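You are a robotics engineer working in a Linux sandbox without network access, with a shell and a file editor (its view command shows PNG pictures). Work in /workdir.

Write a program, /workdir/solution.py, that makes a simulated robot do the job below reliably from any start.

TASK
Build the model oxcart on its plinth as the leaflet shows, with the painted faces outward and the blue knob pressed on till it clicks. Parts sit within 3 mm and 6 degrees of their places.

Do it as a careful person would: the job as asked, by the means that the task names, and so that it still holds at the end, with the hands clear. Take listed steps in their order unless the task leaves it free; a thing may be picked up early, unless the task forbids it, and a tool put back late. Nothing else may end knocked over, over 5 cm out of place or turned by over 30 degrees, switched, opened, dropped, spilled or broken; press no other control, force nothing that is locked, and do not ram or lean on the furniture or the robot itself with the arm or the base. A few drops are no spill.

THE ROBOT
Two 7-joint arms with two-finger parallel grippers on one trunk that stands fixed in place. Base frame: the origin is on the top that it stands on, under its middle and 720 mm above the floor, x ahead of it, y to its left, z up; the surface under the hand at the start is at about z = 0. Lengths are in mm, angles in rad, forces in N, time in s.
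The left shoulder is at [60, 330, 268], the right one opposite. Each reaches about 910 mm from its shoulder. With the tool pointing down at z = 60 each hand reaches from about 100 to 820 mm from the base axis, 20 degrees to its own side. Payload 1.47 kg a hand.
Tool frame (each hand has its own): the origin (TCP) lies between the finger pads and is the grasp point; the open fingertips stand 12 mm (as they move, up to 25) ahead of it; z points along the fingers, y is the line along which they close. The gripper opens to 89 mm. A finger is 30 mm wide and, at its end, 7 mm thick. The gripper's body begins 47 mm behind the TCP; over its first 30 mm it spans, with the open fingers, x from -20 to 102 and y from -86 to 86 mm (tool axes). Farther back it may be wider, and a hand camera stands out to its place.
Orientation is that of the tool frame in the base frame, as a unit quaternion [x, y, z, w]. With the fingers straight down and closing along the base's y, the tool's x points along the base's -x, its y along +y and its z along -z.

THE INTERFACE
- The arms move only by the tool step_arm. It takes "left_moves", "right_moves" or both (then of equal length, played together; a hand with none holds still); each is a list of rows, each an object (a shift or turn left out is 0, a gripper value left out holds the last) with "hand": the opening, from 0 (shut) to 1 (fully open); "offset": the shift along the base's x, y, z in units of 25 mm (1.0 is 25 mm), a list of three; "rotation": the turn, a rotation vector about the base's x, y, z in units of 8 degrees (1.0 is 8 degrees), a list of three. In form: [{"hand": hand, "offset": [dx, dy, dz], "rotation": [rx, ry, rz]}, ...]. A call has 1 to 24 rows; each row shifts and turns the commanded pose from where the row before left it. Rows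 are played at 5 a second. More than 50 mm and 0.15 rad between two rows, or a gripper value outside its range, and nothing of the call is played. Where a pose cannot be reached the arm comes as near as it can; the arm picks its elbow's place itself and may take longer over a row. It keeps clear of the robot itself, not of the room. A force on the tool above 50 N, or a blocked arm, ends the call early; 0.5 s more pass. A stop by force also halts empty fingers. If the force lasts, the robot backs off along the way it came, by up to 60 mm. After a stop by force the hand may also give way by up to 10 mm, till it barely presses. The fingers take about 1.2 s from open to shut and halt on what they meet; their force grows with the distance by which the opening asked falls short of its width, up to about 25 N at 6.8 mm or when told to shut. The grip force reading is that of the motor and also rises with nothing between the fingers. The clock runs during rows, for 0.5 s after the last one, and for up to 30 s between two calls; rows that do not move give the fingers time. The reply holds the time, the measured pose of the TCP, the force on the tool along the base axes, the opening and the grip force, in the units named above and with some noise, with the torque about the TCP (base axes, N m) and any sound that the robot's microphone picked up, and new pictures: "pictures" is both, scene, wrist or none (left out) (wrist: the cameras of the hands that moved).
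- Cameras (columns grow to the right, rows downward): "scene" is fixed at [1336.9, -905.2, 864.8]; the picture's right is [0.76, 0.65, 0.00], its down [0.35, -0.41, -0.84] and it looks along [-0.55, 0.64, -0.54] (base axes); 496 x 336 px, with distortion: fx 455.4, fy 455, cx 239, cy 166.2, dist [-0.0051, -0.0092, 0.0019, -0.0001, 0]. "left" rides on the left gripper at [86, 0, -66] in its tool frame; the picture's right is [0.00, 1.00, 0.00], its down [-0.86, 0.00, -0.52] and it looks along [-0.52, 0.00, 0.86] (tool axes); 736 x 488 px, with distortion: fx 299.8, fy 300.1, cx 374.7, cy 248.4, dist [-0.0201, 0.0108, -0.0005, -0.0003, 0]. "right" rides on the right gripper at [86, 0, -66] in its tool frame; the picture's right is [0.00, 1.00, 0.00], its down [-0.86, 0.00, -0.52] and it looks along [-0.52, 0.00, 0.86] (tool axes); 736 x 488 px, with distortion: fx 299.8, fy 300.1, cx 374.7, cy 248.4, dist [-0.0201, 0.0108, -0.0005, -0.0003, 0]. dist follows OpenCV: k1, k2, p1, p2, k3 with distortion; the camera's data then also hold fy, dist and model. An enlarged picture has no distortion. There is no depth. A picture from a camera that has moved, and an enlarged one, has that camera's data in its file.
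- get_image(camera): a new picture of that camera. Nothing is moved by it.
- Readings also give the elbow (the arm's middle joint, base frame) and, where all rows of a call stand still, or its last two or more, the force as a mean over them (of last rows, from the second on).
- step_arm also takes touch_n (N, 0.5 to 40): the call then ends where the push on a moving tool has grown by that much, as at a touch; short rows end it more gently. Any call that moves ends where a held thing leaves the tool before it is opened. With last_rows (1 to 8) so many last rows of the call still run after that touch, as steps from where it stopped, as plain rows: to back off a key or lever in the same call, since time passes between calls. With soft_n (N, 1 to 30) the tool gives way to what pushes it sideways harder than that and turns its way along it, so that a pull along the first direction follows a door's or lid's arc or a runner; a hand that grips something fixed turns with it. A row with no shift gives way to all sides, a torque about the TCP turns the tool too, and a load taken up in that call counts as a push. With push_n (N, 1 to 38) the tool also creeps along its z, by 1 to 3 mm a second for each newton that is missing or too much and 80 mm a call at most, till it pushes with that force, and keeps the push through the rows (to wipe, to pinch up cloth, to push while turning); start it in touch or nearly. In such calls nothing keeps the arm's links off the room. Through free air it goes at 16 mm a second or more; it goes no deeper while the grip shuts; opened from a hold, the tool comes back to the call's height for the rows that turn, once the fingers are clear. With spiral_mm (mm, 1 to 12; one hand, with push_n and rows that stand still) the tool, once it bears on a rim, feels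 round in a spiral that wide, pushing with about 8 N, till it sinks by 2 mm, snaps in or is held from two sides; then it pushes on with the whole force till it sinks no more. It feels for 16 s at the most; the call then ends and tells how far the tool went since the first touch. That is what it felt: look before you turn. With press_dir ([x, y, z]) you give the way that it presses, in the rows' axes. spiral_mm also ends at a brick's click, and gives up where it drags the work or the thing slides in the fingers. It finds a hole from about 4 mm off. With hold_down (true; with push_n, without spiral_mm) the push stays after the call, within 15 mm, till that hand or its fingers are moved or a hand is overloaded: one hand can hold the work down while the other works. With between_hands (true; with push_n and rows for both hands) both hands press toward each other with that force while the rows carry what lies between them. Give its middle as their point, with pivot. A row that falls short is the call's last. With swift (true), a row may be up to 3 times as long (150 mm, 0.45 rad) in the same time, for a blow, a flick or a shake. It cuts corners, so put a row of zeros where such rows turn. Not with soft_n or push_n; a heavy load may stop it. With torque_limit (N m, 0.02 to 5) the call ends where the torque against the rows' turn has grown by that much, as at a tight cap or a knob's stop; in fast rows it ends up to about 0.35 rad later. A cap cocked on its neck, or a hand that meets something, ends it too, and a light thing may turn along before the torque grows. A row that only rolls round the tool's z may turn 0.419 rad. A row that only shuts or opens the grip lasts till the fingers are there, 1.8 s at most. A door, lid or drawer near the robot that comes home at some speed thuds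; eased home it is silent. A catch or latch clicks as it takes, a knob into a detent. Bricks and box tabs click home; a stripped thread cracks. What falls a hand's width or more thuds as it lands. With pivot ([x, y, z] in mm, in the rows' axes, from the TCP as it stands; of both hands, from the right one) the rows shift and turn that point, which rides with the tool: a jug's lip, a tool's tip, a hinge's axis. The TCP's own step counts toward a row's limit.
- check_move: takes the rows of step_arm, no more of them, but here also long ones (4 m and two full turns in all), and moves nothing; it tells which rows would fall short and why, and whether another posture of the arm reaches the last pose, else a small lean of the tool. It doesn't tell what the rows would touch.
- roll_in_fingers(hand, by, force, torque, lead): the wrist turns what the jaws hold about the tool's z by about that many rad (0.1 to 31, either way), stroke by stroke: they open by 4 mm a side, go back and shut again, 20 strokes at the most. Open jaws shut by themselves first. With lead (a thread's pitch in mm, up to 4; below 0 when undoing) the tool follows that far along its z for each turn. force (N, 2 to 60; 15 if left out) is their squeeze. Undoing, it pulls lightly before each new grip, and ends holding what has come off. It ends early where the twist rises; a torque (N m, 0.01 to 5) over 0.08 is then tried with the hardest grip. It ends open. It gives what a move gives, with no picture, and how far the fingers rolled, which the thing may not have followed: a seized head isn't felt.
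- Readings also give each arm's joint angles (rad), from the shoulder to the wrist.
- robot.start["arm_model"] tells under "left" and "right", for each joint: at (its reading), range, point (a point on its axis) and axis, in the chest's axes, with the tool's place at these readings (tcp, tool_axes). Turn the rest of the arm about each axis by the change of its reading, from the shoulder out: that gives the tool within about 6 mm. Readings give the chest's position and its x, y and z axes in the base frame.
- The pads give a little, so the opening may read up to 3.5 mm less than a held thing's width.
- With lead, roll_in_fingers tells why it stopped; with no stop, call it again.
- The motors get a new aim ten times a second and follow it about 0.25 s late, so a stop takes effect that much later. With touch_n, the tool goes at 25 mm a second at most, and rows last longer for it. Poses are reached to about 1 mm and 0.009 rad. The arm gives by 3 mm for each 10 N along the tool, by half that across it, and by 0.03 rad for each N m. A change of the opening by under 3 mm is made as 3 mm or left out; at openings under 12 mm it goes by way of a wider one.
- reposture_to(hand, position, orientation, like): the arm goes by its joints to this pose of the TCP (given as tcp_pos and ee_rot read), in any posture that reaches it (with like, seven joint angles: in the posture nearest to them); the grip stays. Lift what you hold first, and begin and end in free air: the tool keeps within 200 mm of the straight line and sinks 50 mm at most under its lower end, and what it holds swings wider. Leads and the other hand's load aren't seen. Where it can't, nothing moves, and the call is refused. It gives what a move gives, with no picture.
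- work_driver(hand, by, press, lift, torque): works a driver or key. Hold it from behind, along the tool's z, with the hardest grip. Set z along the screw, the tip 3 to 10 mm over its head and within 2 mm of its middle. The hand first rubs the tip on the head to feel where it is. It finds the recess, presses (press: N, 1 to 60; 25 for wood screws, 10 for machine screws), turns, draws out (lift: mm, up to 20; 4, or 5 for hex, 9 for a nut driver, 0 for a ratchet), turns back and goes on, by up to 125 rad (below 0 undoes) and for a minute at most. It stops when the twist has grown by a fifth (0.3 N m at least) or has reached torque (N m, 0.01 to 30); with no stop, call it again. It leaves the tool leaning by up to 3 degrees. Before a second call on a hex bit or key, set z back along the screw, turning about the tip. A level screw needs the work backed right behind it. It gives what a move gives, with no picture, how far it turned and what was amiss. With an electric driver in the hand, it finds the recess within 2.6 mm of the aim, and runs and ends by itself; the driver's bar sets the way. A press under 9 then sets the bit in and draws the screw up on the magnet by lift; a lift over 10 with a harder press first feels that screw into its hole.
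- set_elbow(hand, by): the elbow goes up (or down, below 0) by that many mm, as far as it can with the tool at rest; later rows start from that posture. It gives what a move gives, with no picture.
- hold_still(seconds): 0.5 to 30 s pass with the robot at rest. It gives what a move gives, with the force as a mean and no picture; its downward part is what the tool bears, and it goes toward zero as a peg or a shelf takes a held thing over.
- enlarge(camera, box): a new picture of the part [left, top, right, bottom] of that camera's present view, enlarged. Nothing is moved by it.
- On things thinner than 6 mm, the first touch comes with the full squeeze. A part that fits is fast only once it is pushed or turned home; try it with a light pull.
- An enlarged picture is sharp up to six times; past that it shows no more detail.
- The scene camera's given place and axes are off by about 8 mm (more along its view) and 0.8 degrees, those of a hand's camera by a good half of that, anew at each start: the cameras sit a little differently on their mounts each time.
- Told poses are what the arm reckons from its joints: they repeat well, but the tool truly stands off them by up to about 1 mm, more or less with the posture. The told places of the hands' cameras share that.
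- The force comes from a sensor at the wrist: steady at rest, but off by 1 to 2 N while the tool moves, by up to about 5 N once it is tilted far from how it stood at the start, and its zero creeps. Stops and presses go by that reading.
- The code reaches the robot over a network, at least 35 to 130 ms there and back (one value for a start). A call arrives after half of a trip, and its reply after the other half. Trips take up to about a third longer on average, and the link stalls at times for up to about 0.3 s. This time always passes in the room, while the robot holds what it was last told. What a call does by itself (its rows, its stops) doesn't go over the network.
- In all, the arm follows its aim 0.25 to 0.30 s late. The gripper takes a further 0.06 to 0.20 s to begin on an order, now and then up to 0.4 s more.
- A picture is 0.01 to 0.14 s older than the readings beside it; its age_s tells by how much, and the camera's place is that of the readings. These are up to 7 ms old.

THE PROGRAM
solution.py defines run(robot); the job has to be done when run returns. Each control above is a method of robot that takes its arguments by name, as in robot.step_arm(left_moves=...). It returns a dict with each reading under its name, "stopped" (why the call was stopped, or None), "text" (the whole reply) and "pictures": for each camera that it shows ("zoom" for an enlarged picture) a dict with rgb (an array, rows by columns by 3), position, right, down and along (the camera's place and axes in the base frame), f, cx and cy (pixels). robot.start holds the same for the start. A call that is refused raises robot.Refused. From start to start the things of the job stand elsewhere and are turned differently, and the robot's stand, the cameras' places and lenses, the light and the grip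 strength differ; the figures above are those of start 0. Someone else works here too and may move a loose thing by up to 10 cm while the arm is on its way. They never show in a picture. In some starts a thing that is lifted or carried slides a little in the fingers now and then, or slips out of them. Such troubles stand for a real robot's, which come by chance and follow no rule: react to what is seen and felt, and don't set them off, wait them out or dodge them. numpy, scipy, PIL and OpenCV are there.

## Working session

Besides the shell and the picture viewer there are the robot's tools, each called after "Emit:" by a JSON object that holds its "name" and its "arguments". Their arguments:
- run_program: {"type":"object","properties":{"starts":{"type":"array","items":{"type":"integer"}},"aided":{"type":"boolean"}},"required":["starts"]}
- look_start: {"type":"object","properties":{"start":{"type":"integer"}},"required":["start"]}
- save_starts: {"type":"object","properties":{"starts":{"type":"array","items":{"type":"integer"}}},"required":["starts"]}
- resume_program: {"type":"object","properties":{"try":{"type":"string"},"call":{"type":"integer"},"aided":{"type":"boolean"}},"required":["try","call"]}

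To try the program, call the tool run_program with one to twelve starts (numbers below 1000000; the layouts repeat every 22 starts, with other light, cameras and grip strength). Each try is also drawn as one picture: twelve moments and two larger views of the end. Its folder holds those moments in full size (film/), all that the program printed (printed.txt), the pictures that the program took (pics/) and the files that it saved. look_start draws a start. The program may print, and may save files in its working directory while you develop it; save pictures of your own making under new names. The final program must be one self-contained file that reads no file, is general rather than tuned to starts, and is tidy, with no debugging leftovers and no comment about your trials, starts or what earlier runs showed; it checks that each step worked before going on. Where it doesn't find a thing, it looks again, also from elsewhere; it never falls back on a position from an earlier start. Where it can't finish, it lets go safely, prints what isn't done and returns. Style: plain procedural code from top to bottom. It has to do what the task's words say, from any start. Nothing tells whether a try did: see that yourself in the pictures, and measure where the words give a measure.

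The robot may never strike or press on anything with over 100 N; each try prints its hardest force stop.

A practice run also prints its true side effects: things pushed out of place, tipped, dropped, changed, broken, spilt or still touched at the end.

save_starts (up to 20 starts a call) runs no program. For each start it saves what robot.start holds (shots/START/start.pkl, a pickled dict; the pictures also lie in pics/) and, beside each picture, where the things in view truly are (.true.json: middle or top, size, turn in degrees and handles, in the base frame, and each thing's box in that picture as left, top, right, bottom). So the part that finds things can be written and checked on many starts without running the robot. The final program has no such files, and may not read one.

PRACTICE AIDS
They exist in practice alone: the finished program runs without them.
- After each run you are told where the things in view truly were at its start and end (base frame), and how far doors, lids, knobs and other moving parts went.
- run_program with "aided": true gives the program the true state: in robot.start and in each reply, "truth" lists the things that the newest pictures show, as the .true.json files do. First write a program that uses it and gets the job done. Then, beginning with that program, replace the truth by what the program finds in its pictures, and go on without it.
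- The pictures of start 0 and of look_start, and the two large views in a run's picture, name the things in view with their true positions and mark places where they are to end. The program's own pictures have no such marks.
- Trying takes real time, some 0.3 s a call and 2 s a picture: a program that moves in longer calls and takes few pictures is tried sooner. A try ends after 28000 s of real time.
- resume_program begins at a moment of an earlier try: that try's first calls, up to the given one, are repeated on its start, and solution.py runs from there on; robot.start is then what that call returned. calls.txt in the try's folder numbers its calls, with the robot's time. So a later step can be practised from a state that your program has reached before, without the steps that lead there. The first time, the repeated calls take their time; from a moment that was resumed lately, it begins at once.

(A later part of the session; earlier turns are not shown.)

Emit:
{"name": "run_program", "arguments": {"starts": [114,136,102,103,104,105,106,108,110,111,119,135]}}

```text
start 114: the program ran to its end; ended at 1497 s after 858 calls; force stops 0; side effects: none; picture: runs/035_start114/film.png
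truly, at the start (base frame, mm): dark plinth middle [490.0, -15.0, 37.0], turned 90.0 degrees; red chassis middle [485.0, -271.0, 40.0], turned 90.0 degrees; painted wheel middle [507.0, -357.0, 63.0], turned 180.0 degrees; brass linchpin middle [620.0, -469.0, 21.0], turned -67.0 degrees; painted wheel middle [508.0, -186.0, 63.0], turned 0.0 degrees; brass linchpin middle [702.0, -374.0, 21.0], turned -11.0 degrees; cart floor middle [437.0, 180.0, 21.0], turned 90.0 degrees; painted cart side middle [440.0, 288.0, 50.0], turned -90.0 degrees; painted cart side middle [440.0, 332.0, 50.0], turned 90.0 degrees; painted end gate middle [405.0, 383.0, 37.0], turned 180.0 degrees; painted end gate middle [505.0, 383.0, 37.0], turned 180.0 degrees; little coffee sack middle [534.0, 457.0, 37.0], turned 92.0 degrees; little coffee sack middle [302.0, 448.0, 37.0], turned 171.0 degrees; yellow tie bar middle [682.0, 161.0, 6.0], turned 91.0 degrees; yellow tie bar middle [325.0, 86.0, 6.0], turned 82.0 degrees; green yoke middle [689.0, 339.0, 12.0], turned 100.0 degrees
truly, at the end (base frame, mm): dark plinth middle [490.0, -15.0, 37.0], turned 90.0 degrees; red chassis middle [529.0, -15.0, 85.0], turned 90.0 degrees; painted wheel middle [441.0, -83.0, 72.0], turned 2.0 degrees; brass linchpin middle [441.0, -102.0, 80.0], turned -27.0 degrees; cart floor middle [441.0, -15.0, 88.0], turned 90.0 degrees; painted cart side middle [441.0, 27.0, 123.0], turned 90.0 degrees; painted cart side middle [441.0, -57.0, 123.0], turned -90.0 degrees; painted end gate middle [504.0, -15.0, 122.0], turned -90.0 degrees; painted end gate middle [379.0, -15.0, 122.0], turned 90.0 degrees; little coffee sack middle [469.0, -16.0, 130.0], turned -113.0 degrees; little coffee sack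 middle [413.0, -15.0, 130.0], turned 95.0 degrees; yellow tie bar middle [503.0, -15.0, 157.0], turned 90.0 degrees; yellow tie bar middle [379.0, -15.0, 157.0], turned -90.0 degrees; green yoke middle [617.0, -15.0, 87.0], turned 90.0 degrees; blue knob middle [617.0, -15.0, 108.0], turned 152.0 degrees; corn mill crank middle [490.0, 679.0, 185.0], turned to -0.0 degrees (shut 0.0, open 360.0)
truly, parts that move: corn mill crank turns from 0 (shut) to 360 (open) degrees: -0 at the start, -0 to -0 on the way, -0 at the end
The oxcart is built and the knob has clicked.

start 136: the program ran to its end; ended at 1408 s after 825 calls; force stops 0; side effects: none; picture: runs/035_start136/film.png
truly, at the start (base frame, mm): dark plinth middle [490.0, -15.0, 37.0], turned 90.0 degrees; red chassis middle [485.0, -271.0, 40.0], turned 90.0 degrees; painted wheel middle [507.0, -356.0, 63.0], turned 180.0 degrees; brass linchpin middle [620.0, -469.0, 21.0], turned -67.0 degrees; painted wheel middle [508.0, -185.0, 63.0], turned 0.0 degrees; brass linchpin middle [702.0, -374.0, 21.0], turned -11.0 degrees; cart floor middle [437.0, 180.0, 21.0], turned 90.0 degrees; painted cart side middle [440.0, 288.0, 50.0], turned -90.0 degrees; painted cart side middle [440.0, 332.0, 50.0], turned 90.0 degrees; painted end gate middle [405.0, 383.0, 37.0], turned -180.0 degrees; painted end gate middle [505.0, 383.0, 37.0], turned -180.0 degrees; little coffee sack middle [534.0, 457.0, 37.0], turned 92.0 degrees; little coffee sack middle [302.0, 448.0, 37.0], turned 171.0 degrees; yellow tie bar middle [682.0, 161.0, 6.0], turned 91.0 degrees; yellow tie bar middle [325.0, 86.0, 6.0], turned 82.0 degrees; green yoke middle [689.0, 339.0, 12.0], turned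 100.0 degrees
truly, at the end (base frame, mm): dark plinth middle [490.0, -16.0, 37.0], turned 90.0 degrees; red chassis middle [529.0, -15.0, 85.0], turned 90.0 degrees; painted wheel middle [440.0, -83.0, 71.0], turned -180.0 degrees; brass linchpin middle [440.0, -102.0, 81.0], turned -48.0 degrees; cart floor middle [441.0, -15.0, 88.0], turned 90.0 degrees; painted cart side middle [441.0, 27.0, 123.0], turned 90.0 degrees; painted cart side middle [441.0, -58.0, 123.0], turned -90.0 degrees; painted end gate middle [379.0, -15.0, 122.0], turned 90.0 degrees; painted end gate middle [503.0, -15.0, 122.0], turned 90.0 degrees; little coffee sack middle [469.0, -16.0, 130.0], turned -132.0 degrees; little coffee sack middle [413.0, -15.0, 130.0], turned 16.0 degrees; yellow tie bar middle [503.0, -16.0, 157.0], turned -90.0 degrees; yellow tie bar middle [379.0, -15.0, 157.0], turned 90.0 degrees; green yoke middle [617.0, -15.0, 87.0], turned 90.0 degrees; blue knob middle [616.0, -15.0, 108.0], turned 0.0 degrees; corn mill crank middle [490.0, 679.0, 185.0], turned to -0.0 degrees (shut 0.0, open 360.0)
truly, parts that move: corn mill crank turns from 0 (shut) to 360 (open) degrees: -0 at the start, -0 to -0 on the way, -0 at the end
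The oxcart is built and the knob has clicked.

start 102: the program ran to its end; ended at 1408 s after 835 calls; force stops 0; side effects: none; picture: runs/035_start102/film.png
truly, at the start (base frame, mm): dark plinth middle [479.0, -61.0, 37.0], turned 85.0 degrees; red chassis middle [493.0, -337.0, 40.0], turned 91.0 degrees; painted wheel middle [517.0, -422.0, 63.0], turned -179.0 degrees; brass linchpin middle [456.0, -509.0, 21.0], turned -2.0 degrees; painted wheel middle [514.0, -251.0, 63.0], turned 1.0 degrees; brass linchpin middle [509.0, -211.0, 29.0], turned -90.0 degrees; cart floor middle [437.0, 130.0, 21.0], turned 90.0 degrees; painted cart side middle [440.0, 238.0, 50.0], turned -90.0 degrees; painted cart side middle [440.0, 282.0, 50.0], turned 90.0 degrees; painted end gate middle [405.0, 333.0, 37.0], turned 180.0 degrees; painted end gate middle [505.0, 333.0, 37.0], turned -180.0 degrees; little coffee sack middle [572.0, 184.0, 45.0], turned 64.0 degrees; little coffee sack middle [248.0, 330.0, 37.0], turned -111.0 degrees; yellow tie bar middle [558.0, 408.0, 6.0], turned 27.0 degrees; yellow tie bar middle [641.0, 333.0, 14.0], turned -176.0 degrees; green yoke middle [670.0, 189.0, 19.0], turned 59.0 degrees
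truly, at the end (base frame, mm): dark plinth middle [479.0, -61.0, 37.0], turned 85.0 degrees; red chassis middle [517.0, -65.0, 85.0], turned 84.0 degrees; painted wheel middle [436.0, 11.0, 71.0], turned -6.0 degrees; painted wheel middle [423.0, -123.0, 71.0], turned 175.0 degrees; brass linchpin middle [421.0, -143.0, 80.0], turned -5.0 degrees; cart floor middle [429.0, -57.0, 88.0], turned 84.0 degrees; painted cart side middle [434.0, -15.0, 123.0], turned 85.0 degrees; painted cart side middle [426.0, -99.0, 123.0], turned -95.0 degrees; painted end gate middle [368.0, -51.0, 122.0], turned 84.0 degrees; painted end gate middle [491.0, -63.0, 122.0], turned 84.0 degrees; little coffee sack middle [458.0, -61.0, 130.0], turned -177.0 degrees; little coffee sack middle [402.0, -54.0, 130.0], turned -73.0 degrees; yellow tie bar middle [369.0, -51.0, 157.0], turned 85.0 degrees; yellow tie bar middle [492.0, -63.0, 157.0], turned -95.0 degrees; green yoke middle [605.0, -74.0, 87.0], turned -95.0 degrees; blue knob middle [604.0, -74.0, 108.0], turned -33.0 degrees
The oxcart is built and the knob has clicked.

start 103: the program ran to its end; ended at 1765 s after 985 calls; force stops 0; side effects: none; picture: runs/035_start103/film.png
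truly, at the start (base frame, mm): dark plinth middle [485.0, 3.0, 37.0], turned 92.0 degrees; red chassis middle [486.0, -295.0, 40.0], turned 90.0 degrees; painted wheel middle [508.0, -381.0, 63.0], turned -180.0 degrees; brass linchpin middle [692.0, -279.0, 21.0], turned -150.0 degrees; painted wheel middle [508.0, -209.0, 63.0], turned 0.0 degrees; brass linchpin middle [329.0, -134.0, 21.0], turned 86.0 degrees; cart floor middle [437.0, 180.0, 21.0], turned 90.0 degrees; painted cart side middle [440.0, 288.0, 50.0], turned -90.0 degrees; painted cart side middle [440.0, 332.0, 50.0], turned 90.0 degrees; painted end gate middle [405.0, 383.0, 37.0], turned -180.0 degrees; painted end gate middle [505.0, 383.0, 37.0], turned -180.0 degrees; little coffee sack middle [290.0, 336.0, 37.0], turned -108.0 degrees; little coffee sack middle [646.0, 462.0, 37.0], turned 74.0 degrees; yellow tie bar middle [551.0, 205.0, 14.0], turned 90.0 degrees; yellow tie bar middle [680.0, 140.0, 6.0], turned -88.0 degrees; green yoke middle [611.0, 242.0, 20.0], turned -102.0 degrees
truly, at the end (base frame, mm): dark plinth middle [485.0, 0.0, 37.0], turned 93.0 degrees; red chassis middle [524.0, 2.0, 85.0], turned 93.0 degrees; painted wheel middle [432.0, 65.0, 71.0], turned 2.0 degrees; brass linchpin middle [439.0, -90.0, 81.0], turned -155.0 degrees; painted wheel middle [438.0, -68.0, 71.0], turned 2.0 degrees; brass linchpin middle [432.0, 84.0, 80.0], turned 26.0 degrees; cart floor middle [435.0, -3.0, 88.0], turned 92.0 degrees; painted cart side middle [434.0, 39.0, 123.0], turned 92.0 degrees; painted cart side middle [438.0, -44.0, 123.0], turned -88.0 degrees; painted end gate middle [374.0, -6.0, 122.0], turned 93.0 degrees; painted end gate middle [497.0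, 0.0, 122.0], turned -88.0 degrees; little coffee sack middle [408.0, -4.0, 130.0], turned -11.0 degrees; little coffee sack middle [464.0, -1.0, 130.0], turned 63.0 degrees; yellow tie bar middle [498.0, 0.0, 157.0], turned 92.0 degrees; yellow tie bar middle [374.0, -5.0, 157.0], turned 93.0 degrees; green yoke middle [611.0, 6.0, 87.0], turned -87.0 degrees
The oxcart is built and the knob has clicked.

start 104: the program ran to its end; ended at 1519 s after 900 calls; force stops 0; side effects: none; picture: runs/035_start104/film.png
truly, at the start (base frame, mm): dark plinth middle [480.0, -65.0, 37.0], turned 86.0 degrees; red chassis middle [483.0, -344.0, 40.0], turned 88.0 degrees; painted wheel middle [503.0, -430.0, 63.0], turned 178.0 degrees; brass linchpin middle [622.0, -525.0, 21.0], turned -5.0 degrees; painted wheel middle [508.0, -259.0, 63.0], turned -2.0 degrees; brass linchpin middle [688.0, -317.0, 21.0], turned -30.0 degrees; cart floor middle [437.0, 130.0, 21.0], turned 90.0 degrees; painted cart side middle [440.0, 238.0, 50.0], turned -90.0 degrees; painted cart side middle [440.0, 282.0, 50.0], turned 90.0 degrees; painted end gate middle [405.0, 333.0, 37.0], turned -180.0 degrees; painted end gate middle [505.0, 333.0, 37.0], turned -180.0 degrees; little coffee sack middle [307.0, 411.0, 37.0], turned -179.0 degrees; little coffee sack middle [659.0, 408.0, 37.0], turned -173.0 degrees; yellow tie bar middle [551.0, 155.0, 14.0], turned 90.0 degrees; yellow tie bar middle [592.0, 343.0, 14.0], turned 80.0 degrees; green yoke middle [638.0, 155.0, 20.0], turned 90.0 degrees
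truly, at the end (base frame, mm): dark plinth middle [480.0, -66.0, 37.0], turned 86.0 degrees; red chassis middle [519.0, -69.0, 85.0], turned 86.0 degrees; painted wheel middle [425.0, -128.0, 71.0], turned 176.0 degrees; painted wheel middle [435.0, 4.0, 71.0], turned -4.0 degrees; brass linchpin middle [424.0, -148.0, 80.0], turned -49.0 degrees; cart floor middle [431.0, -62.0, 88.0], turned 86.0 degrees; painted cart side middle [434.0, -20.0, 123.0], turned 86.0 degrees; painted cart side middle [428.0, -104.0, 123.0], turned -94.0 degrees; painted end gate middle [369.0, -58.0, 122.0], turned 86.0 degrees; painted end gate middle [493.0, -66.0, 122.0], turned 86.0 degrees; little coffee sack middle [404.0, -59.0, 130.0], turned 57.0 degrees; little coffee sack middle [459.0, -63.0, 130.0], turned 88.0 degrees; yellow tie bar middle [370.0, -57.0, 157.0], turned 86.0 degrees; yellow tie bar middle [493.0, -66.0, 157.0], turned -94.0 degrees; green yoke middle [606.0, -76.0, 87.0], turned -94.0 degrees; blue knob middle [606.0, -75.0, 108.0], turned -168.0 degrees
The oxcart is built and the knob has clicked.

start 105: the program ran to its end; ended at 1557 s after 897 calls; force stops 0; side effects: none; picture: runs/035_start105/film.png
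truly, at the start (base frame, mm): dark plinth middle [490.0, -15.0, 37.0], turned 90.0 degrees; red chassis middle [482.0, -299.0, 40.0], turned 89.0 degrees; painted wheel middle [503.0, -385.0, 63.0], turned 179.0 degrees; brass linchpin middle [640.0, -426.0, 29.0], turned -31.0 degrees; painted wheel middle [505.0, -214.0, 63.0], turned -1.0 degrees; brass linchpin middle [351.0, -142.0, 21.0], turned -177.0 degrees; cart floor middle [437.0, 180.0, 21.0], turned 90.0 degrees; painted cart side middle [440.0, 288.0, 50.0], turned -90.0 degrees; painted cart side middle [440.0, 332.0, 50.0], turned 90.0 degrees; painted end gate middle [405.0, 383.0, 37.0], turned 180.0 degrees; painted end gate middle [505.0, 383.0, 37.0], turned 180.0 degrees; little coffee sack middle [438.0, 472.0, 37.0], turned -145.0 degrees; little coffee sack middle [637.0, 319.0, 45.0], turned -155.0 degrees; yellow tie bar middle [549.0, 163.0, 14.0], turned -93.0 degrees; yellow tie bar middle [674.0, -21.0, 6.0], turned -79.0 degrees; green yoke middle [655.0, 141.0, 20.0], turned 100.0 degrees
truly, at the end (base frame, mm): dark plinth middle [490.0, -15.0, 37.0], turned 90.0 degrees; red chassis middle [529.0, -16.0, 85.0], turned 90.0 degrees; painted wheel middle [441.0, 52.0, 71.0], turned 0.0 degrees; brass linchpin middle [441.0, 72.0, 81.0], turned 178.0 degrees; painted wheel middle [440.0, -81.0, 71.0], turned 0.0 degrees; brass linchpin middle [441.0, -102.0, 80.0], turned 21.0 degrees; cart floor middle [441.0, -15.0, 88.0], turned 89.0 degrees; painted cart side middle [441.0, -57.0, 123.0], turned -91.0 degrees; painted cart side middle [442.0, 26.0, 123.0], turned 89.0 degrees; painted end gate middle [503.0, -17.0, 122.0], turned 89.0 degrees; painted end gate middle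 [379.0, -15.0, 122.0], turned 89.0 degrees; little coffee sack middle [413.0, -15.0, 130.0], turned 175.0 degrees; little coffee sack middle [470.0, -16.0, 130.0], turned -13.0 degrees; yellow tie bar middle [504.0, -17.0, 157.0], turned -91.0 degrees; yellow tie bar middle [379.0, -15.0, 157.0], turned 89.0 degrees; green yoke middle [617.0, -16.0, 87.0], turned 90.0 degrees
The oxcart is built and the knob has clicked.

start 106: the program ran to its end; ended at 1774 s after 998 calls; force stops 0; side effects: none; picture: runs/035_start106/film.png
truly, at the start (base frame, mm): dark plinth middle [492.0, -24.0, 37.0], turned 90.0 degrees; red chassis middle [484.0, -311.0, 40.0], turned 82.0 degrees; painted wheel middle [494.0, -398.0, 63.0], turned 172.0 degrees; brass linchpin middle [509.0, -184.0, 29.0], turned -99.0 degrees; painted wheel middle [518.0, -229.0, 63.0], turned -8.0 degrees; brass linchpin middle [448.0, -175.0, 29.0], turned 176.0 degrees; cart floor middle [437.0, 180.0, 21.0], turned 90.0 degrees; painted cart side middle [440.0, 288.0, 50.0], turned -90.0 degrees; painted cart side middle [440.0, 332.0, 50.0], turned 90.0 degrees; painted end gate middle [405.0, 383.0, 37.0], turned -180.0 degrees; painted end gate middle [505.0, 383.0, 37.0], turned -180.0 degrees; little coffee sack middle [632.0, 296.0, 45.0], turned 96.0 degrees; little coffee sack middle [636.0, 210.0, 45.0], turned -166.0 degrees; yellow tie bar middle [551.0, 205.0, 14.0], turned 90.0 degrees; yellow tie bar middle [643.0, 133.0, 14.0], turned 153.0 degrees; green yoke middle [489.0, 469.0, 12.0], turned -45.0 degrees
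truly, at the end (base frame, mm): dark plinth middle [492.0, -24.0, 37.0], turned 90.0 degrees; red chassis middle [531.0, -25.0, 85.0], turned 90.0 degrees; painted wheel middle [443.0, 42.0, 71.0], turned 0.0 degrees; brass linchpin middle [442.0, -111.0, 80.0], turned 11.0 degrees; painted wheel middle [442.0, -92.0, 71.0], turned 178.0 degrees; brass linchpin middle [443.0, 62.0, 80.0], turned 105.0 degrees; cart floor middle [443.0, -25.0, 88.0], turned 90.0 degrees; painted cart side middle [443.0, 17.0, 123.0], turned 90.0 degrees; painted cart side middle [443.0, -67.0, 123.0], turned -90.0 degrees; painted end gate middle [381.0, -25.0, 122.0], turned 90.0 degrees; painted end gate middle [505.0, -25.0, 122.0], turned 90.0 degrees; little coffee sack middle [472.0, -25.0, 130.0], turned 37.0 degrees; little coffee sack middle [416.0, -26.0, 130.0], turned -6.0 degrees; yellow tie bar middle [506.0, -24.0, 157.0], turned 90.0 degrees; yellow tie bar middle [381.0, -25.0, 157.0], turned -90.0 degrees; green yoke middle [618.0, -25.0, 87.0], turned 90.0 degrees
The oxcart is built and the knob has clicked.

start 108: the program ran to its end; ended at 1519 s after 864 calls; force stops 0; side effects: none; picture: runs/035_start108/film.png
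truly, at the start (base frame, mm): dark plinth middle [466.0, -82.0, 37.0], turned 91.0 degrees; red chassis middle [476.0, -352.0, 40.0], turned 88.0 degrees; painted wheel middle [495.0, -438.0, 63.0], turned 178.0 degrees; brass linchpin middle [651.0, -429.0, 21.0], turned 175.0 degrees; painted wheel middle [501.0, -267.0, 63.0], turned -2.0 degrees; brass linchpin middle [682.0, -232.0, 21.0], turned 48.0 degrees; cart floor middle [437.0, 130.0, 21.0], turned 90.0 degrees; painted cart side middle [440.0, 238.0, 50.0], turned -90.0 degrees; painted cart side middle [440.0, 282.0, 50.0], turned 90.0 degrees; painted end gate middle [405.0, 333.0, 37.0], turned 180.0 degrees; painted end gate middle [505.0, 333.0, 37.0], turned 180.0 degrees; little coffee sack middle [621.0, 343.0, 45.0], turned -106.0 degrees; little coffee sack middle [420.0, 423.0, 37.0], turned 103.0 degrees; yellow tie bar middle [559.0, 418.0, 6.0], turned 91.0 degrees; yellow tie bar middle [670.0, -108.0, 6.0], turned 107.0 degrees; green yoke middle [629.0, 193.0, 20.0], turned -61.0 degrees
truly, at the end (base frame, mm): dark plinth middle [466.0, -82.0, 37.0], turned 91.0 degrees; red chassis middle [504.0, -81.0, 85.0], turned 91.0 degrees; painted wheel middle [414.0, -16.0, 71.0], turned 2.0 degrees; brass linchpin middle [415.0, 4.0, 80.0], turned 49.0 degrees; painted wheel middle [418.0, -150.0, 71.0], turned -178.0 degrees; cart floor middle [416.0, -83.0, 88.0], turned 91.0 degrees; painted cart side middle [416.0, -41.0, 123.0], turned 91.0 degrees; painted cart side middle [417.0, -125.0, 123.0], turned -89.0 degrees; painted end gate middle [355.0, -85.0, 122.0], turned 91.0 degrees; painted end gate middle [478.0, -83.0, 122.0], turned 91.0 degrees; little coffee sack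 middle [388.0, -84.0, 130.0], turned 35.0 degrees; little coffee sack middle [445.0, -82.0, 130.0], turned 120.0 degrees; yellow tie bar middle [355.0, -84.0, 157.0], turned 91.0 degrees; yellow tie bar middle [479.0, -82.0, 157.0], turned 91.0 degrees; green yoke middle [592.0, -79.0, 87.0], turned 91.0 degrees; blue knob middle [592.0, -79.0, 108.0], turned -166.0 degrees
The oxcart is built and the knob has clicked.

start 110: the program ran to its end; ended at 1588 s after 946 calls; force stops 0; side effects: none; picture: runs/035_start110/film.png
truly, at the start (base frame, mm): dark plinth middle [472.0, -19.0, 37.0], turned 88.0 degrees; red chassis middle [488.0, -289.0, 40.0], turned 92.0 degrees; painted wheel middle [513.0, -373.0, 63.0], turned -178.0 degrees; brass linchpin middle [664.0, -118.0, 21.0], turned -145.0 degrees; painted wheel middle [507.0, -203.0, 63.0], turned 2.0 degrees; brass linchpin middle [678.0, -12.0, 21.0], turned -22.0 degrees; cart floor middle [447.0, 161.0, 21.0], turned 90.0 degrees; painted cart side middle [450.0, 268.0, 50.0], turned -90.0 degrees; painted cart side middle [450.0, 313.0, 50.0], turned 90.0 degrees; painted end gate middle [414.0, 363.0, 37.0], turned -180.0 degrees; painted end gate middle [514.0, 364.0, 37.0], turned -180.0 degrees; little coffee sack middle [454.0, 473.0, 37.0], turned -59.0 degrees; little coffee sack middle [603.0, 411.0, 40.0], turned -154.0 degrees; yellow tie bar middle [561.0, 186.0, 14.0], turned 90.0 degrees; yellow tie bar middle [603.0, 186.0, 14.0], turned 90.0 degrees; green yoke middle [648.0, 186.0, 20.0], turned 90.0 degrees
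truly, at the end (base frame, mm): dark plinth middle [472.0, -19.0, 37.0], turned 88.0 degrees; red chassis middle [511.0, -21.0, 85.0], turned 88.0 degrees; brass linchpin middle [419.0, -104.0, 81.0], turned -179.0 degrees; painted wheel middle [420.0, -83.0, 71.0], turned -2.0 degrees; cart floor middle [422.0, -18.0, 88.0], turned 88.0 degrees; painted cart side middle [424.0, 25.0, 123.0], turned 88.0 degrees; painted cart side middle [421.0, -60.0, 123.0], turned -92.0 degrees; painted end gate middle [360.0, -16.0, 122.0], turned -92.0 degrees; painted end gate middle [485.0, -20.0, 122.0], turned -92.0 degrees; little coffee sack middle [451.0, -19.0, 130.0], turned 101.0 degrees; little coffee sack middle [395.0, -17.0, 130.0], turned -61.0 degrees; yellow tie bar middle [484.0, -20.0, 157.0], turned 88.0 degrees; yellow tie bar middle [361.0, -15.0, 157.0], turned -92.0 degrees; green yoke middle [598.0, -24.0, 87.0], turned 88.0 degrees; blue knob middle [598.0, -24.0, 108.0], turned -16.0 degrees; corn mill crank middle [490.0, 679.0, 185.0], turned to -0.0 degrees (shut 0.0, open 360.0)
truly, parts that move: corn mill crank turns from 0 (shut) to 360 (open) degrees: -0 at the start, -0 to -0 on the way, -0 at the end
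The oxcart is built and the knob has clicked.

start 111: the program ran to its end; ended at 1421 s after 823 calls; force stops 0; side effects: none; picture: runs/035_start111/film.png
truly, at the start (base frame, mm): dark plinth middle [490.0, -78.0, 37.0], turned 92.0 degrees; red chassis middle [477.0, -354.0, 40.0], turned 86.0 degrees; painted wheel middle [493.0, -441.0, 63.0], turned 176.0 degrees; brass linchpin middle [652.0, -228.0, 29.0], turned -172.0 degrees; painted wheel middle [505.0, -270.0, 63.0], turned -4.0 degrees; brass linchpin middle [654.0, -14.0, 21.0], turned -42.0 degrees; cart floor middle [437.0, 130.0, 21.0], turned 90.0 degrees; painted cart side middle [440.0, 238.0, 50.0], turned -90.0 degrees; painted cart side middle [440.0, 282.0, 50.0], turned 90.0 degrees; painted end gate middle [405.0, 333.0, 37.0], turned 180.0 degrees; painted end gate middle [505.0, 333.0, 37.0], turned 180.0 degrees; little coffee sack middle [257.0, 363.0, 37.0], turned 76.0 degrees; little coffee sack middle [451.0, 398.0, 37.0], turned -169.0 degrees; yellow tie bar middle [321.0, 264.0, 6.0], turned 82.0 degrees; yellow tie bar middle [670.0, 411.0, 6.0], turned -69.0 degrees; green yoke middle [652.0, 184.0, 20.0], turned -93.0 degrees
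truly, at the end (base frame, mm): dark plinth middle [490.0, -78.0, 37.0], turned 92.0 degrees; red chassis middle [529.0, -76.0, 85.0], turned 92.0 degrees; painted wheel middle [443.0, -145.0, 71.0], turned -178.0 degrees; brass linchpin middle [438.0, 8.0, 80.0], turned -53.0 degrees; painted wheel middle [438.0, -12.0, 71.0], turned 2.0 degrees; brass linchpin middle [444.0, -166.0, 80.0], turned -28.0 degrees; cart floor middle [441.0, -79.0, 88.0], turned 92.0 degrees; painted cart side middle [440.0, -37.0, 123.0], turned 92.0 degrees; painted cart side middle [443.0, -122.0, 123.0], turned -88.0 degrees; painted end gate middle [380.0, -82.0, 122.0], turned 92.0 degrees; painted end gate middle [504.0, -77.0, 122.0], turned -88.0 degrees; little coffee sack middle [414.0, -81.0, 130.0], turned 107.0 degrees; little coffee sack middle [469.0, -79.0, 130.0], turned -30.0 degrees; yellow tie bar middle [380.0, -82.0, 157.0], turned -88.0 degrees; yellow tie bar middle [504.0, -77.0, 157.0], turned 92.0 degrees; green yoke middle [617.0, -73.0, 87.0], turned 92.0 degrees
The oxcart is built and the knob has clicked.

start 119: the program ran to its end; ended at 1668 s after 917 calls; force stops 0; side effects: none; picture: runs/035_start119/film.png
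truly, at the start (base frame, mm): dark plinth middle [470.0, -89.0, 37.0], turned 90.0 degrees; red chassis middle [485.0, -345.0, 40.0], turned 90.0 degrees; painted wheel middle [508.0, -431.0, 63.0], turned 180.0 degrees; brass linchpin middle [490.0, -518.0, 21.0], turned 104.0 degrees; painted wheel middle [508.0, -260.0, 63.0], turned 0.0 degrees; brass linchpin middle [685.0, -211.0, 21.0], turned -34.0 degrees; cart floor middle [422.0, 124.0, 21.0], turned 88.0 degrees; painted cart side middle [429.0, 232.0, 50.0], turned -92.0 degrees; painted cart side middle [430.0, 276.0, 50.0], turned 88.0 degrees; painted end gate middle [397.0, 328.0, 37.0], turned 178.0 degrees; painted end gate middle [497.0, 325.0, 37.0], turned 178.0 degrees; little coffee sack middle [356.0, 410.0, 37.0], turned 32.0 degrees; little coffee sack middle [626.0, 399.0, 23.0], turned 2.0 degrees; yellow tie bar middle [626.0, 266.0, 14.0], turned 6.0 degrees; yellow tie bar middle [579.0, 144.0, 14.0], turned 88.0 degrees; green yoke middle [685.0, 167.0, 8.0], turned 105.0 degrees
truly, at the end (base frame, mm): dark plinth middle [470.0, -89.0, 37.0], turned 90.0 degrees; red chassis middle [508.0, -89.0, 85.0], turned 89.0 degrees; painted wheel middle [421.0, -21.0, 71.0], turned -1.0 degrees; painted wheel middle [420.0, -156.0, 72.0], turned 179.0 degrees; brass linchpin middle [420.0, -175.0, 80.0], turned -59.0 degrees; cart floor middle [420.0, -89.0, 88.0], turned 89.0 degrees; painted cart side middle [419.0, -130.0, 123.0], turned -91.0 degrees; painted cart side middle [421.0, -47.0, 123.0], turned 89.0 degrees; painted end gate middle [358.0, -87.0, 122.0], turned 89.0 degrees; painted end gate middle [482.0, -91.0, 122.0], turned -91.0 degrees; little coffee sack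 middle [448.0, -89.0, 130.0], turned 143.0 degrees; little coffee sack middle [393.0, -87.0, 130.0], turned -91.0 degrees; yellow tie bar middle [358.0, -88.0, 157.0], turned -92.0 degrees; yellow tie bar middle [482.0, -89.0, 157.0], turned -91.0 degrees; green yoke middle [596.0, -90.0, 87.0], turned -91.0 degrees; blue knob middle [596.0, -90.0, 108.0], turned 57.0 degrees
The oxcart is built and the knob has clicked.

start 135: the program ran to its end; ended at 1449 s after 854 calls; force stops 0; side effects: none; picture: runs/035_start135/film.png
truly, at the start (base frame, mm): dark plinth middle [512.0, -65.0, 37.0], turned -90.0 degrees; red chassis middle [465.0, -330.0, 40.0], turned 91.0 degrees; painted wheel middle [488.0, -415.0, 63.0], turned -179.0 degrees; brass linchpin middle [632.0, -518.0, 21.0], turned -52.0 degrees; painted wheel middle [486.0, -244.0, 63.0], turned 1.0 degrees; brass linchpin middle [576.0, -463.0, 29.0], turned -163.0 degrees; cart floor middle [428.0, 123.0, 21.0], turned 89.0 degrees; painted cart side middle [433.0, 231.0, 50.0], turned -91.0 degrees; painted cart side middle [434.0, 275.0, 50.0], turned 89.0 degrees; painted end gate middle [400.0, 327.0, 37.0], turned 179.0 degrees; painted end gate middle [500.0, 325.0, 37.0], turned 179.0 degrees; little coffee sack middle [644.0, 234.0, 45.0], turned 177.0 degrees; little coffee sack middle [666.0, 383.0, 37.0], turned -29.0 degrees; yellow tie bar middle [542.0, 146.0, 14.0], turned 89.0 degrees; yellow tie bar middle [584.0, 145.0, 14.0], turned 89.0 degrees; green yoke middle [497.0, 432.0, 12.0], turned -11.0 degrees
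truly, at the end (base frame, mm): dark plinth middle [512.0, -65.0, 37.0], turned -90.0 degrees; red chassis middle [474.0, -64.0, 85.0], turned -91.0 degrees; painted wheel middle [561.0, -132.0, 71.0], turned 179.0 degrees; brass linchpin middle [561.0, -152.0, 80.0], turned 17.0 degrees; painted wheel middle [563.0, 2.0, 71.0], turned 0.0 degrees; brass linchpin middle [564.0, 22.0, 80.0], turned -27.0 degrees; cart floor middle [562.0, -65.0, 88.0], turned 89.0 degrees; painted cart side middle [561.0, -108.0, 123.0], turned -91.0 degrees; painted cart side middle [562.0, -23.0, 123.0], turned 89.0 degrees; painted end gate middle [624.0, -67.0, 122.0], turned -91.0 degrees; painted end gate middle [500.0, -65.0, 122.0], turned -91.0 degrees; little coffee sack middle [590.0, -65.0, 130.0], turned 12.0 degrees; little coffee sack middle [535.0, -65.0, 130.0], turned 56.0 degrees; yellow tie bar middle [500.0, -65.0, 157.0], turned -91.0 degrees; yellow tie bar middle [623.0, -67.0, 157.0], turned 90.0 degrees; green yoke middle [386.0, -64.0, 87.0], turned -91.0 degrees
The oxcart is built and the knob has clicked.
```

```bash
cd /workdir/dev; cat endm.py; ./py endm.py 035 114 136 102 103 104 105 && cp /tmp/m.png /tmp/m1.png; ./py endm.py 035 106 108 110 111 119 135 && cp /tmp/m.png /tmp/m2.png; ls /workdir/runs/035_start114; ls /workdir/runs/035_start114/film
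```

```text
"""endm.py RUN starts…: crops of the final inspection pictures about the cart"""
import sys,glob,re,pickle,numpy as np
from PIL import Image,ImageDraw
run=sys.argv[1]; rows=[]
import json,os
for s in sys.argv[2:]:
    d=f'/workdir/runs/{run}_start{s}'
    fs=sorted(glob.glob(d+'/pics/*.png'),key=lambda f:int(os.path.basename(f).split('_')[0]))[-4:]
    row=[]
    for f in fs:
        im=Image.open(f).convert('RGB'); w,h=im.size
        im=im.crop((w//2-160,h//2-200,w//2+160,h//2+70)); ImageDraw.Draw(im).text((3,3),s,fill=(255,255,0)); row.append(np.clip(np.array(im)*1.3,0,255).astype(np.uint8))
    rows.append(np.concatenate(row,1))
Image.fromarray(np.concatenate(rows,0)).save('/tmp/m.png')
calls.txt
film
film.png
pics
printed.txt
solution.py
00_0s.png
01_45s.png
02_112s.png
03_185s.png
04_258s.png
05_366s.png
06_509s.png
07_698s.png
08_912s.png
09_1151s.png
10_1346s.png
11_1497s.png
```

View /tmp/m1.png

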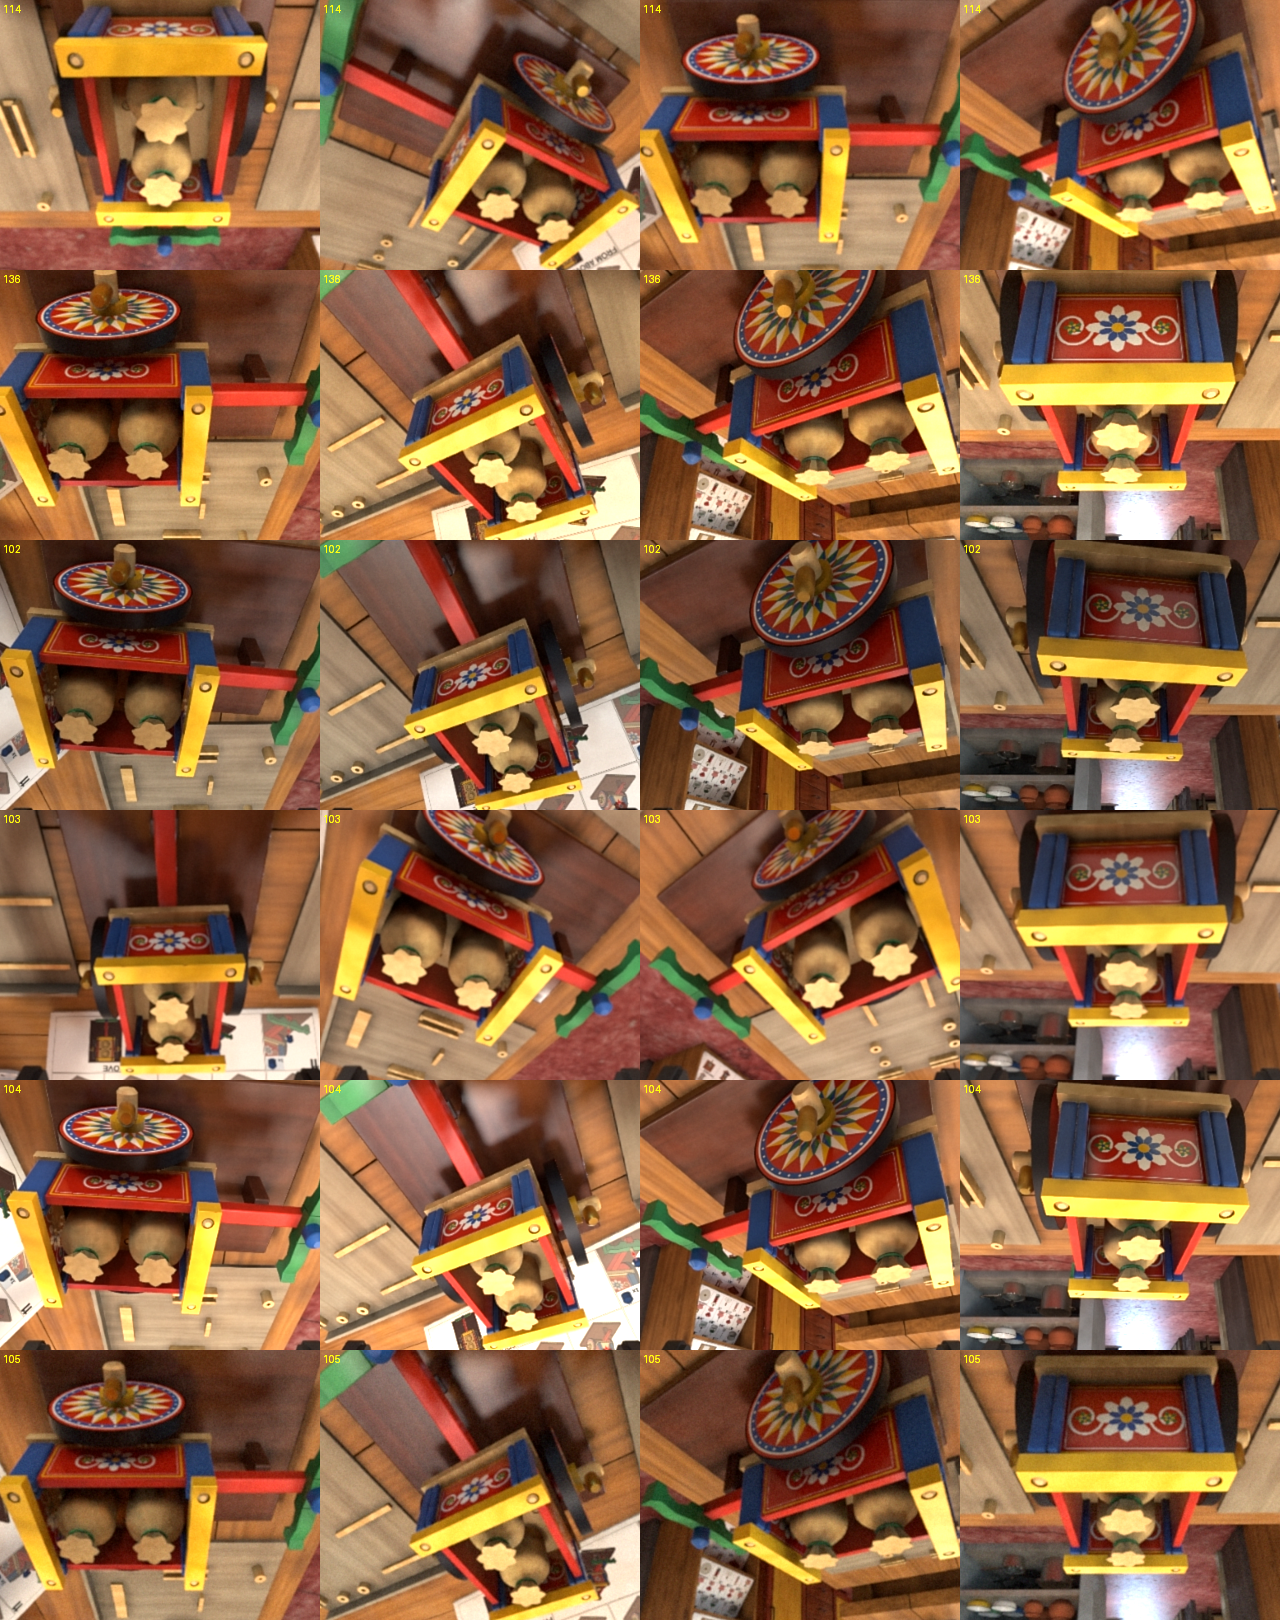

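View /tmp/m2.png

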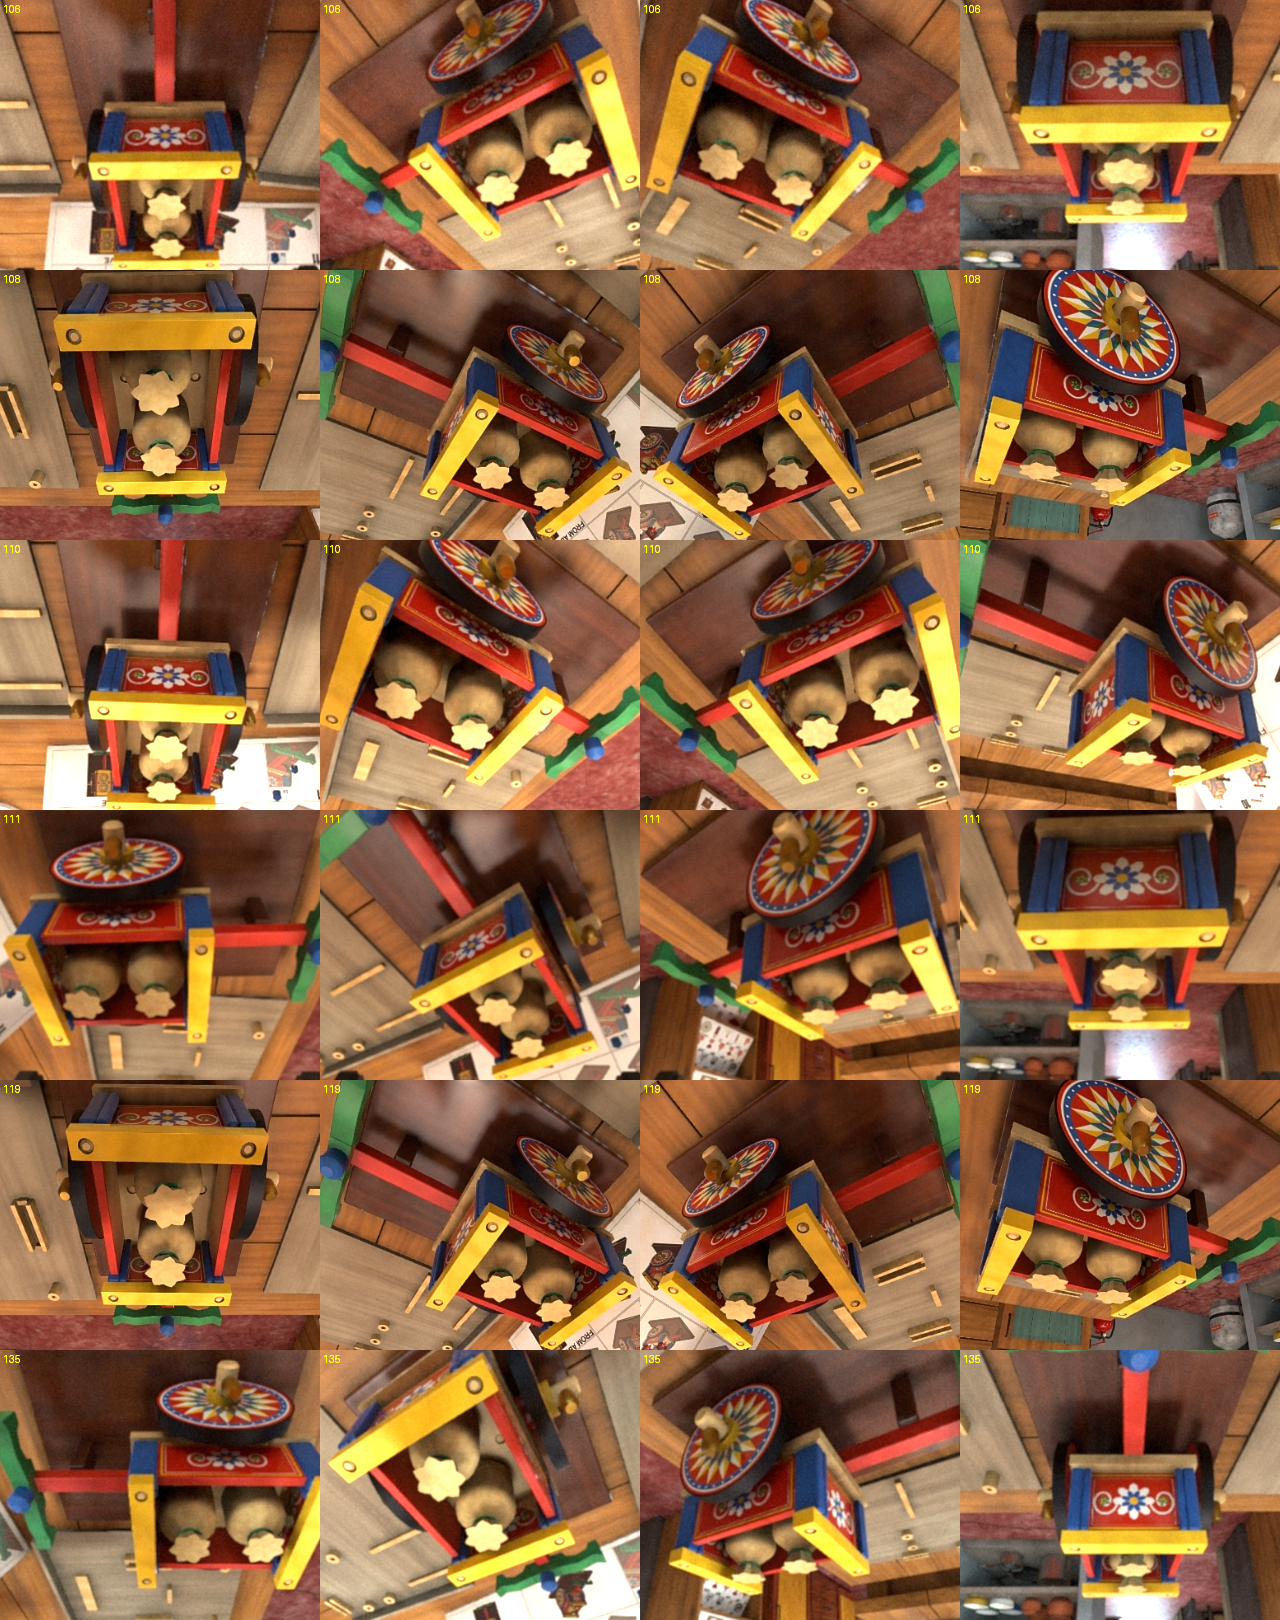

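```bash
cd /workdir/runs; cat 035_start103/printed.txt | head -20; echo ...; head -30 035_start103/calls.txt | cut -c1-260; echo; for s in 114 136 102 103 104 105 106 108 110 111 119 135; do echo -n "$s: "; wc -l < 035_start$s/calls.txt; done; cmp 035_start135/solution.py /workdir/solution.py && echo same
```

```text
The oxcart is built and the knob has clicked.
...
1 2.6 s reposture_to
2 9.5 s reposture_to
3 10.7 s hold_still
4 10.8 s get_image
5 12.8 s reposture_to
6 14.0 s hold_still
7 14.1 s get_image
8 16.0 s reposture_to
9 17.2 s hold_still
10 17.4 s get_image
11 19.1 s reposture_to
12 20.3 s hold_still
13 20.4 s get_image
14 22.6 s reposture_to
15 23.8 s hold_still
16 24.0 s get_image
17 26.0 s reposture_to
18 27.2 s hold_still
19 27.3 s get_image
20 30.1 s reposture_to
21 31.2 s hold_still
22 31.4 s get_image
23 34.5 s reposture_to
24 35.7 s hold_still
25 35.9 s get_image
26 38.0 s reposture_to
27 44.2 s reposture_to
28 45.4 s hold_still
29 45.5 s get_image
30 48.2 s reposture_to

114: 858
136: 825
102: 835
103: 985
104: 900
105: 897
106: 998
108: 864
110: 946
111: 823
119: 916
135: 854
same
```

```bash
cd /workdir/runs; cat 035_start*/calls.txt | sed -E 's/[0-9.-]+//g' | cut -c1-140 | sort | uniq -c | sort -rn | head -40
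```

```text
   4092   s step_arm
   3729   s hold_still
   1205   s get_image
   1096   s reposture_to
    579   s enlarge
```

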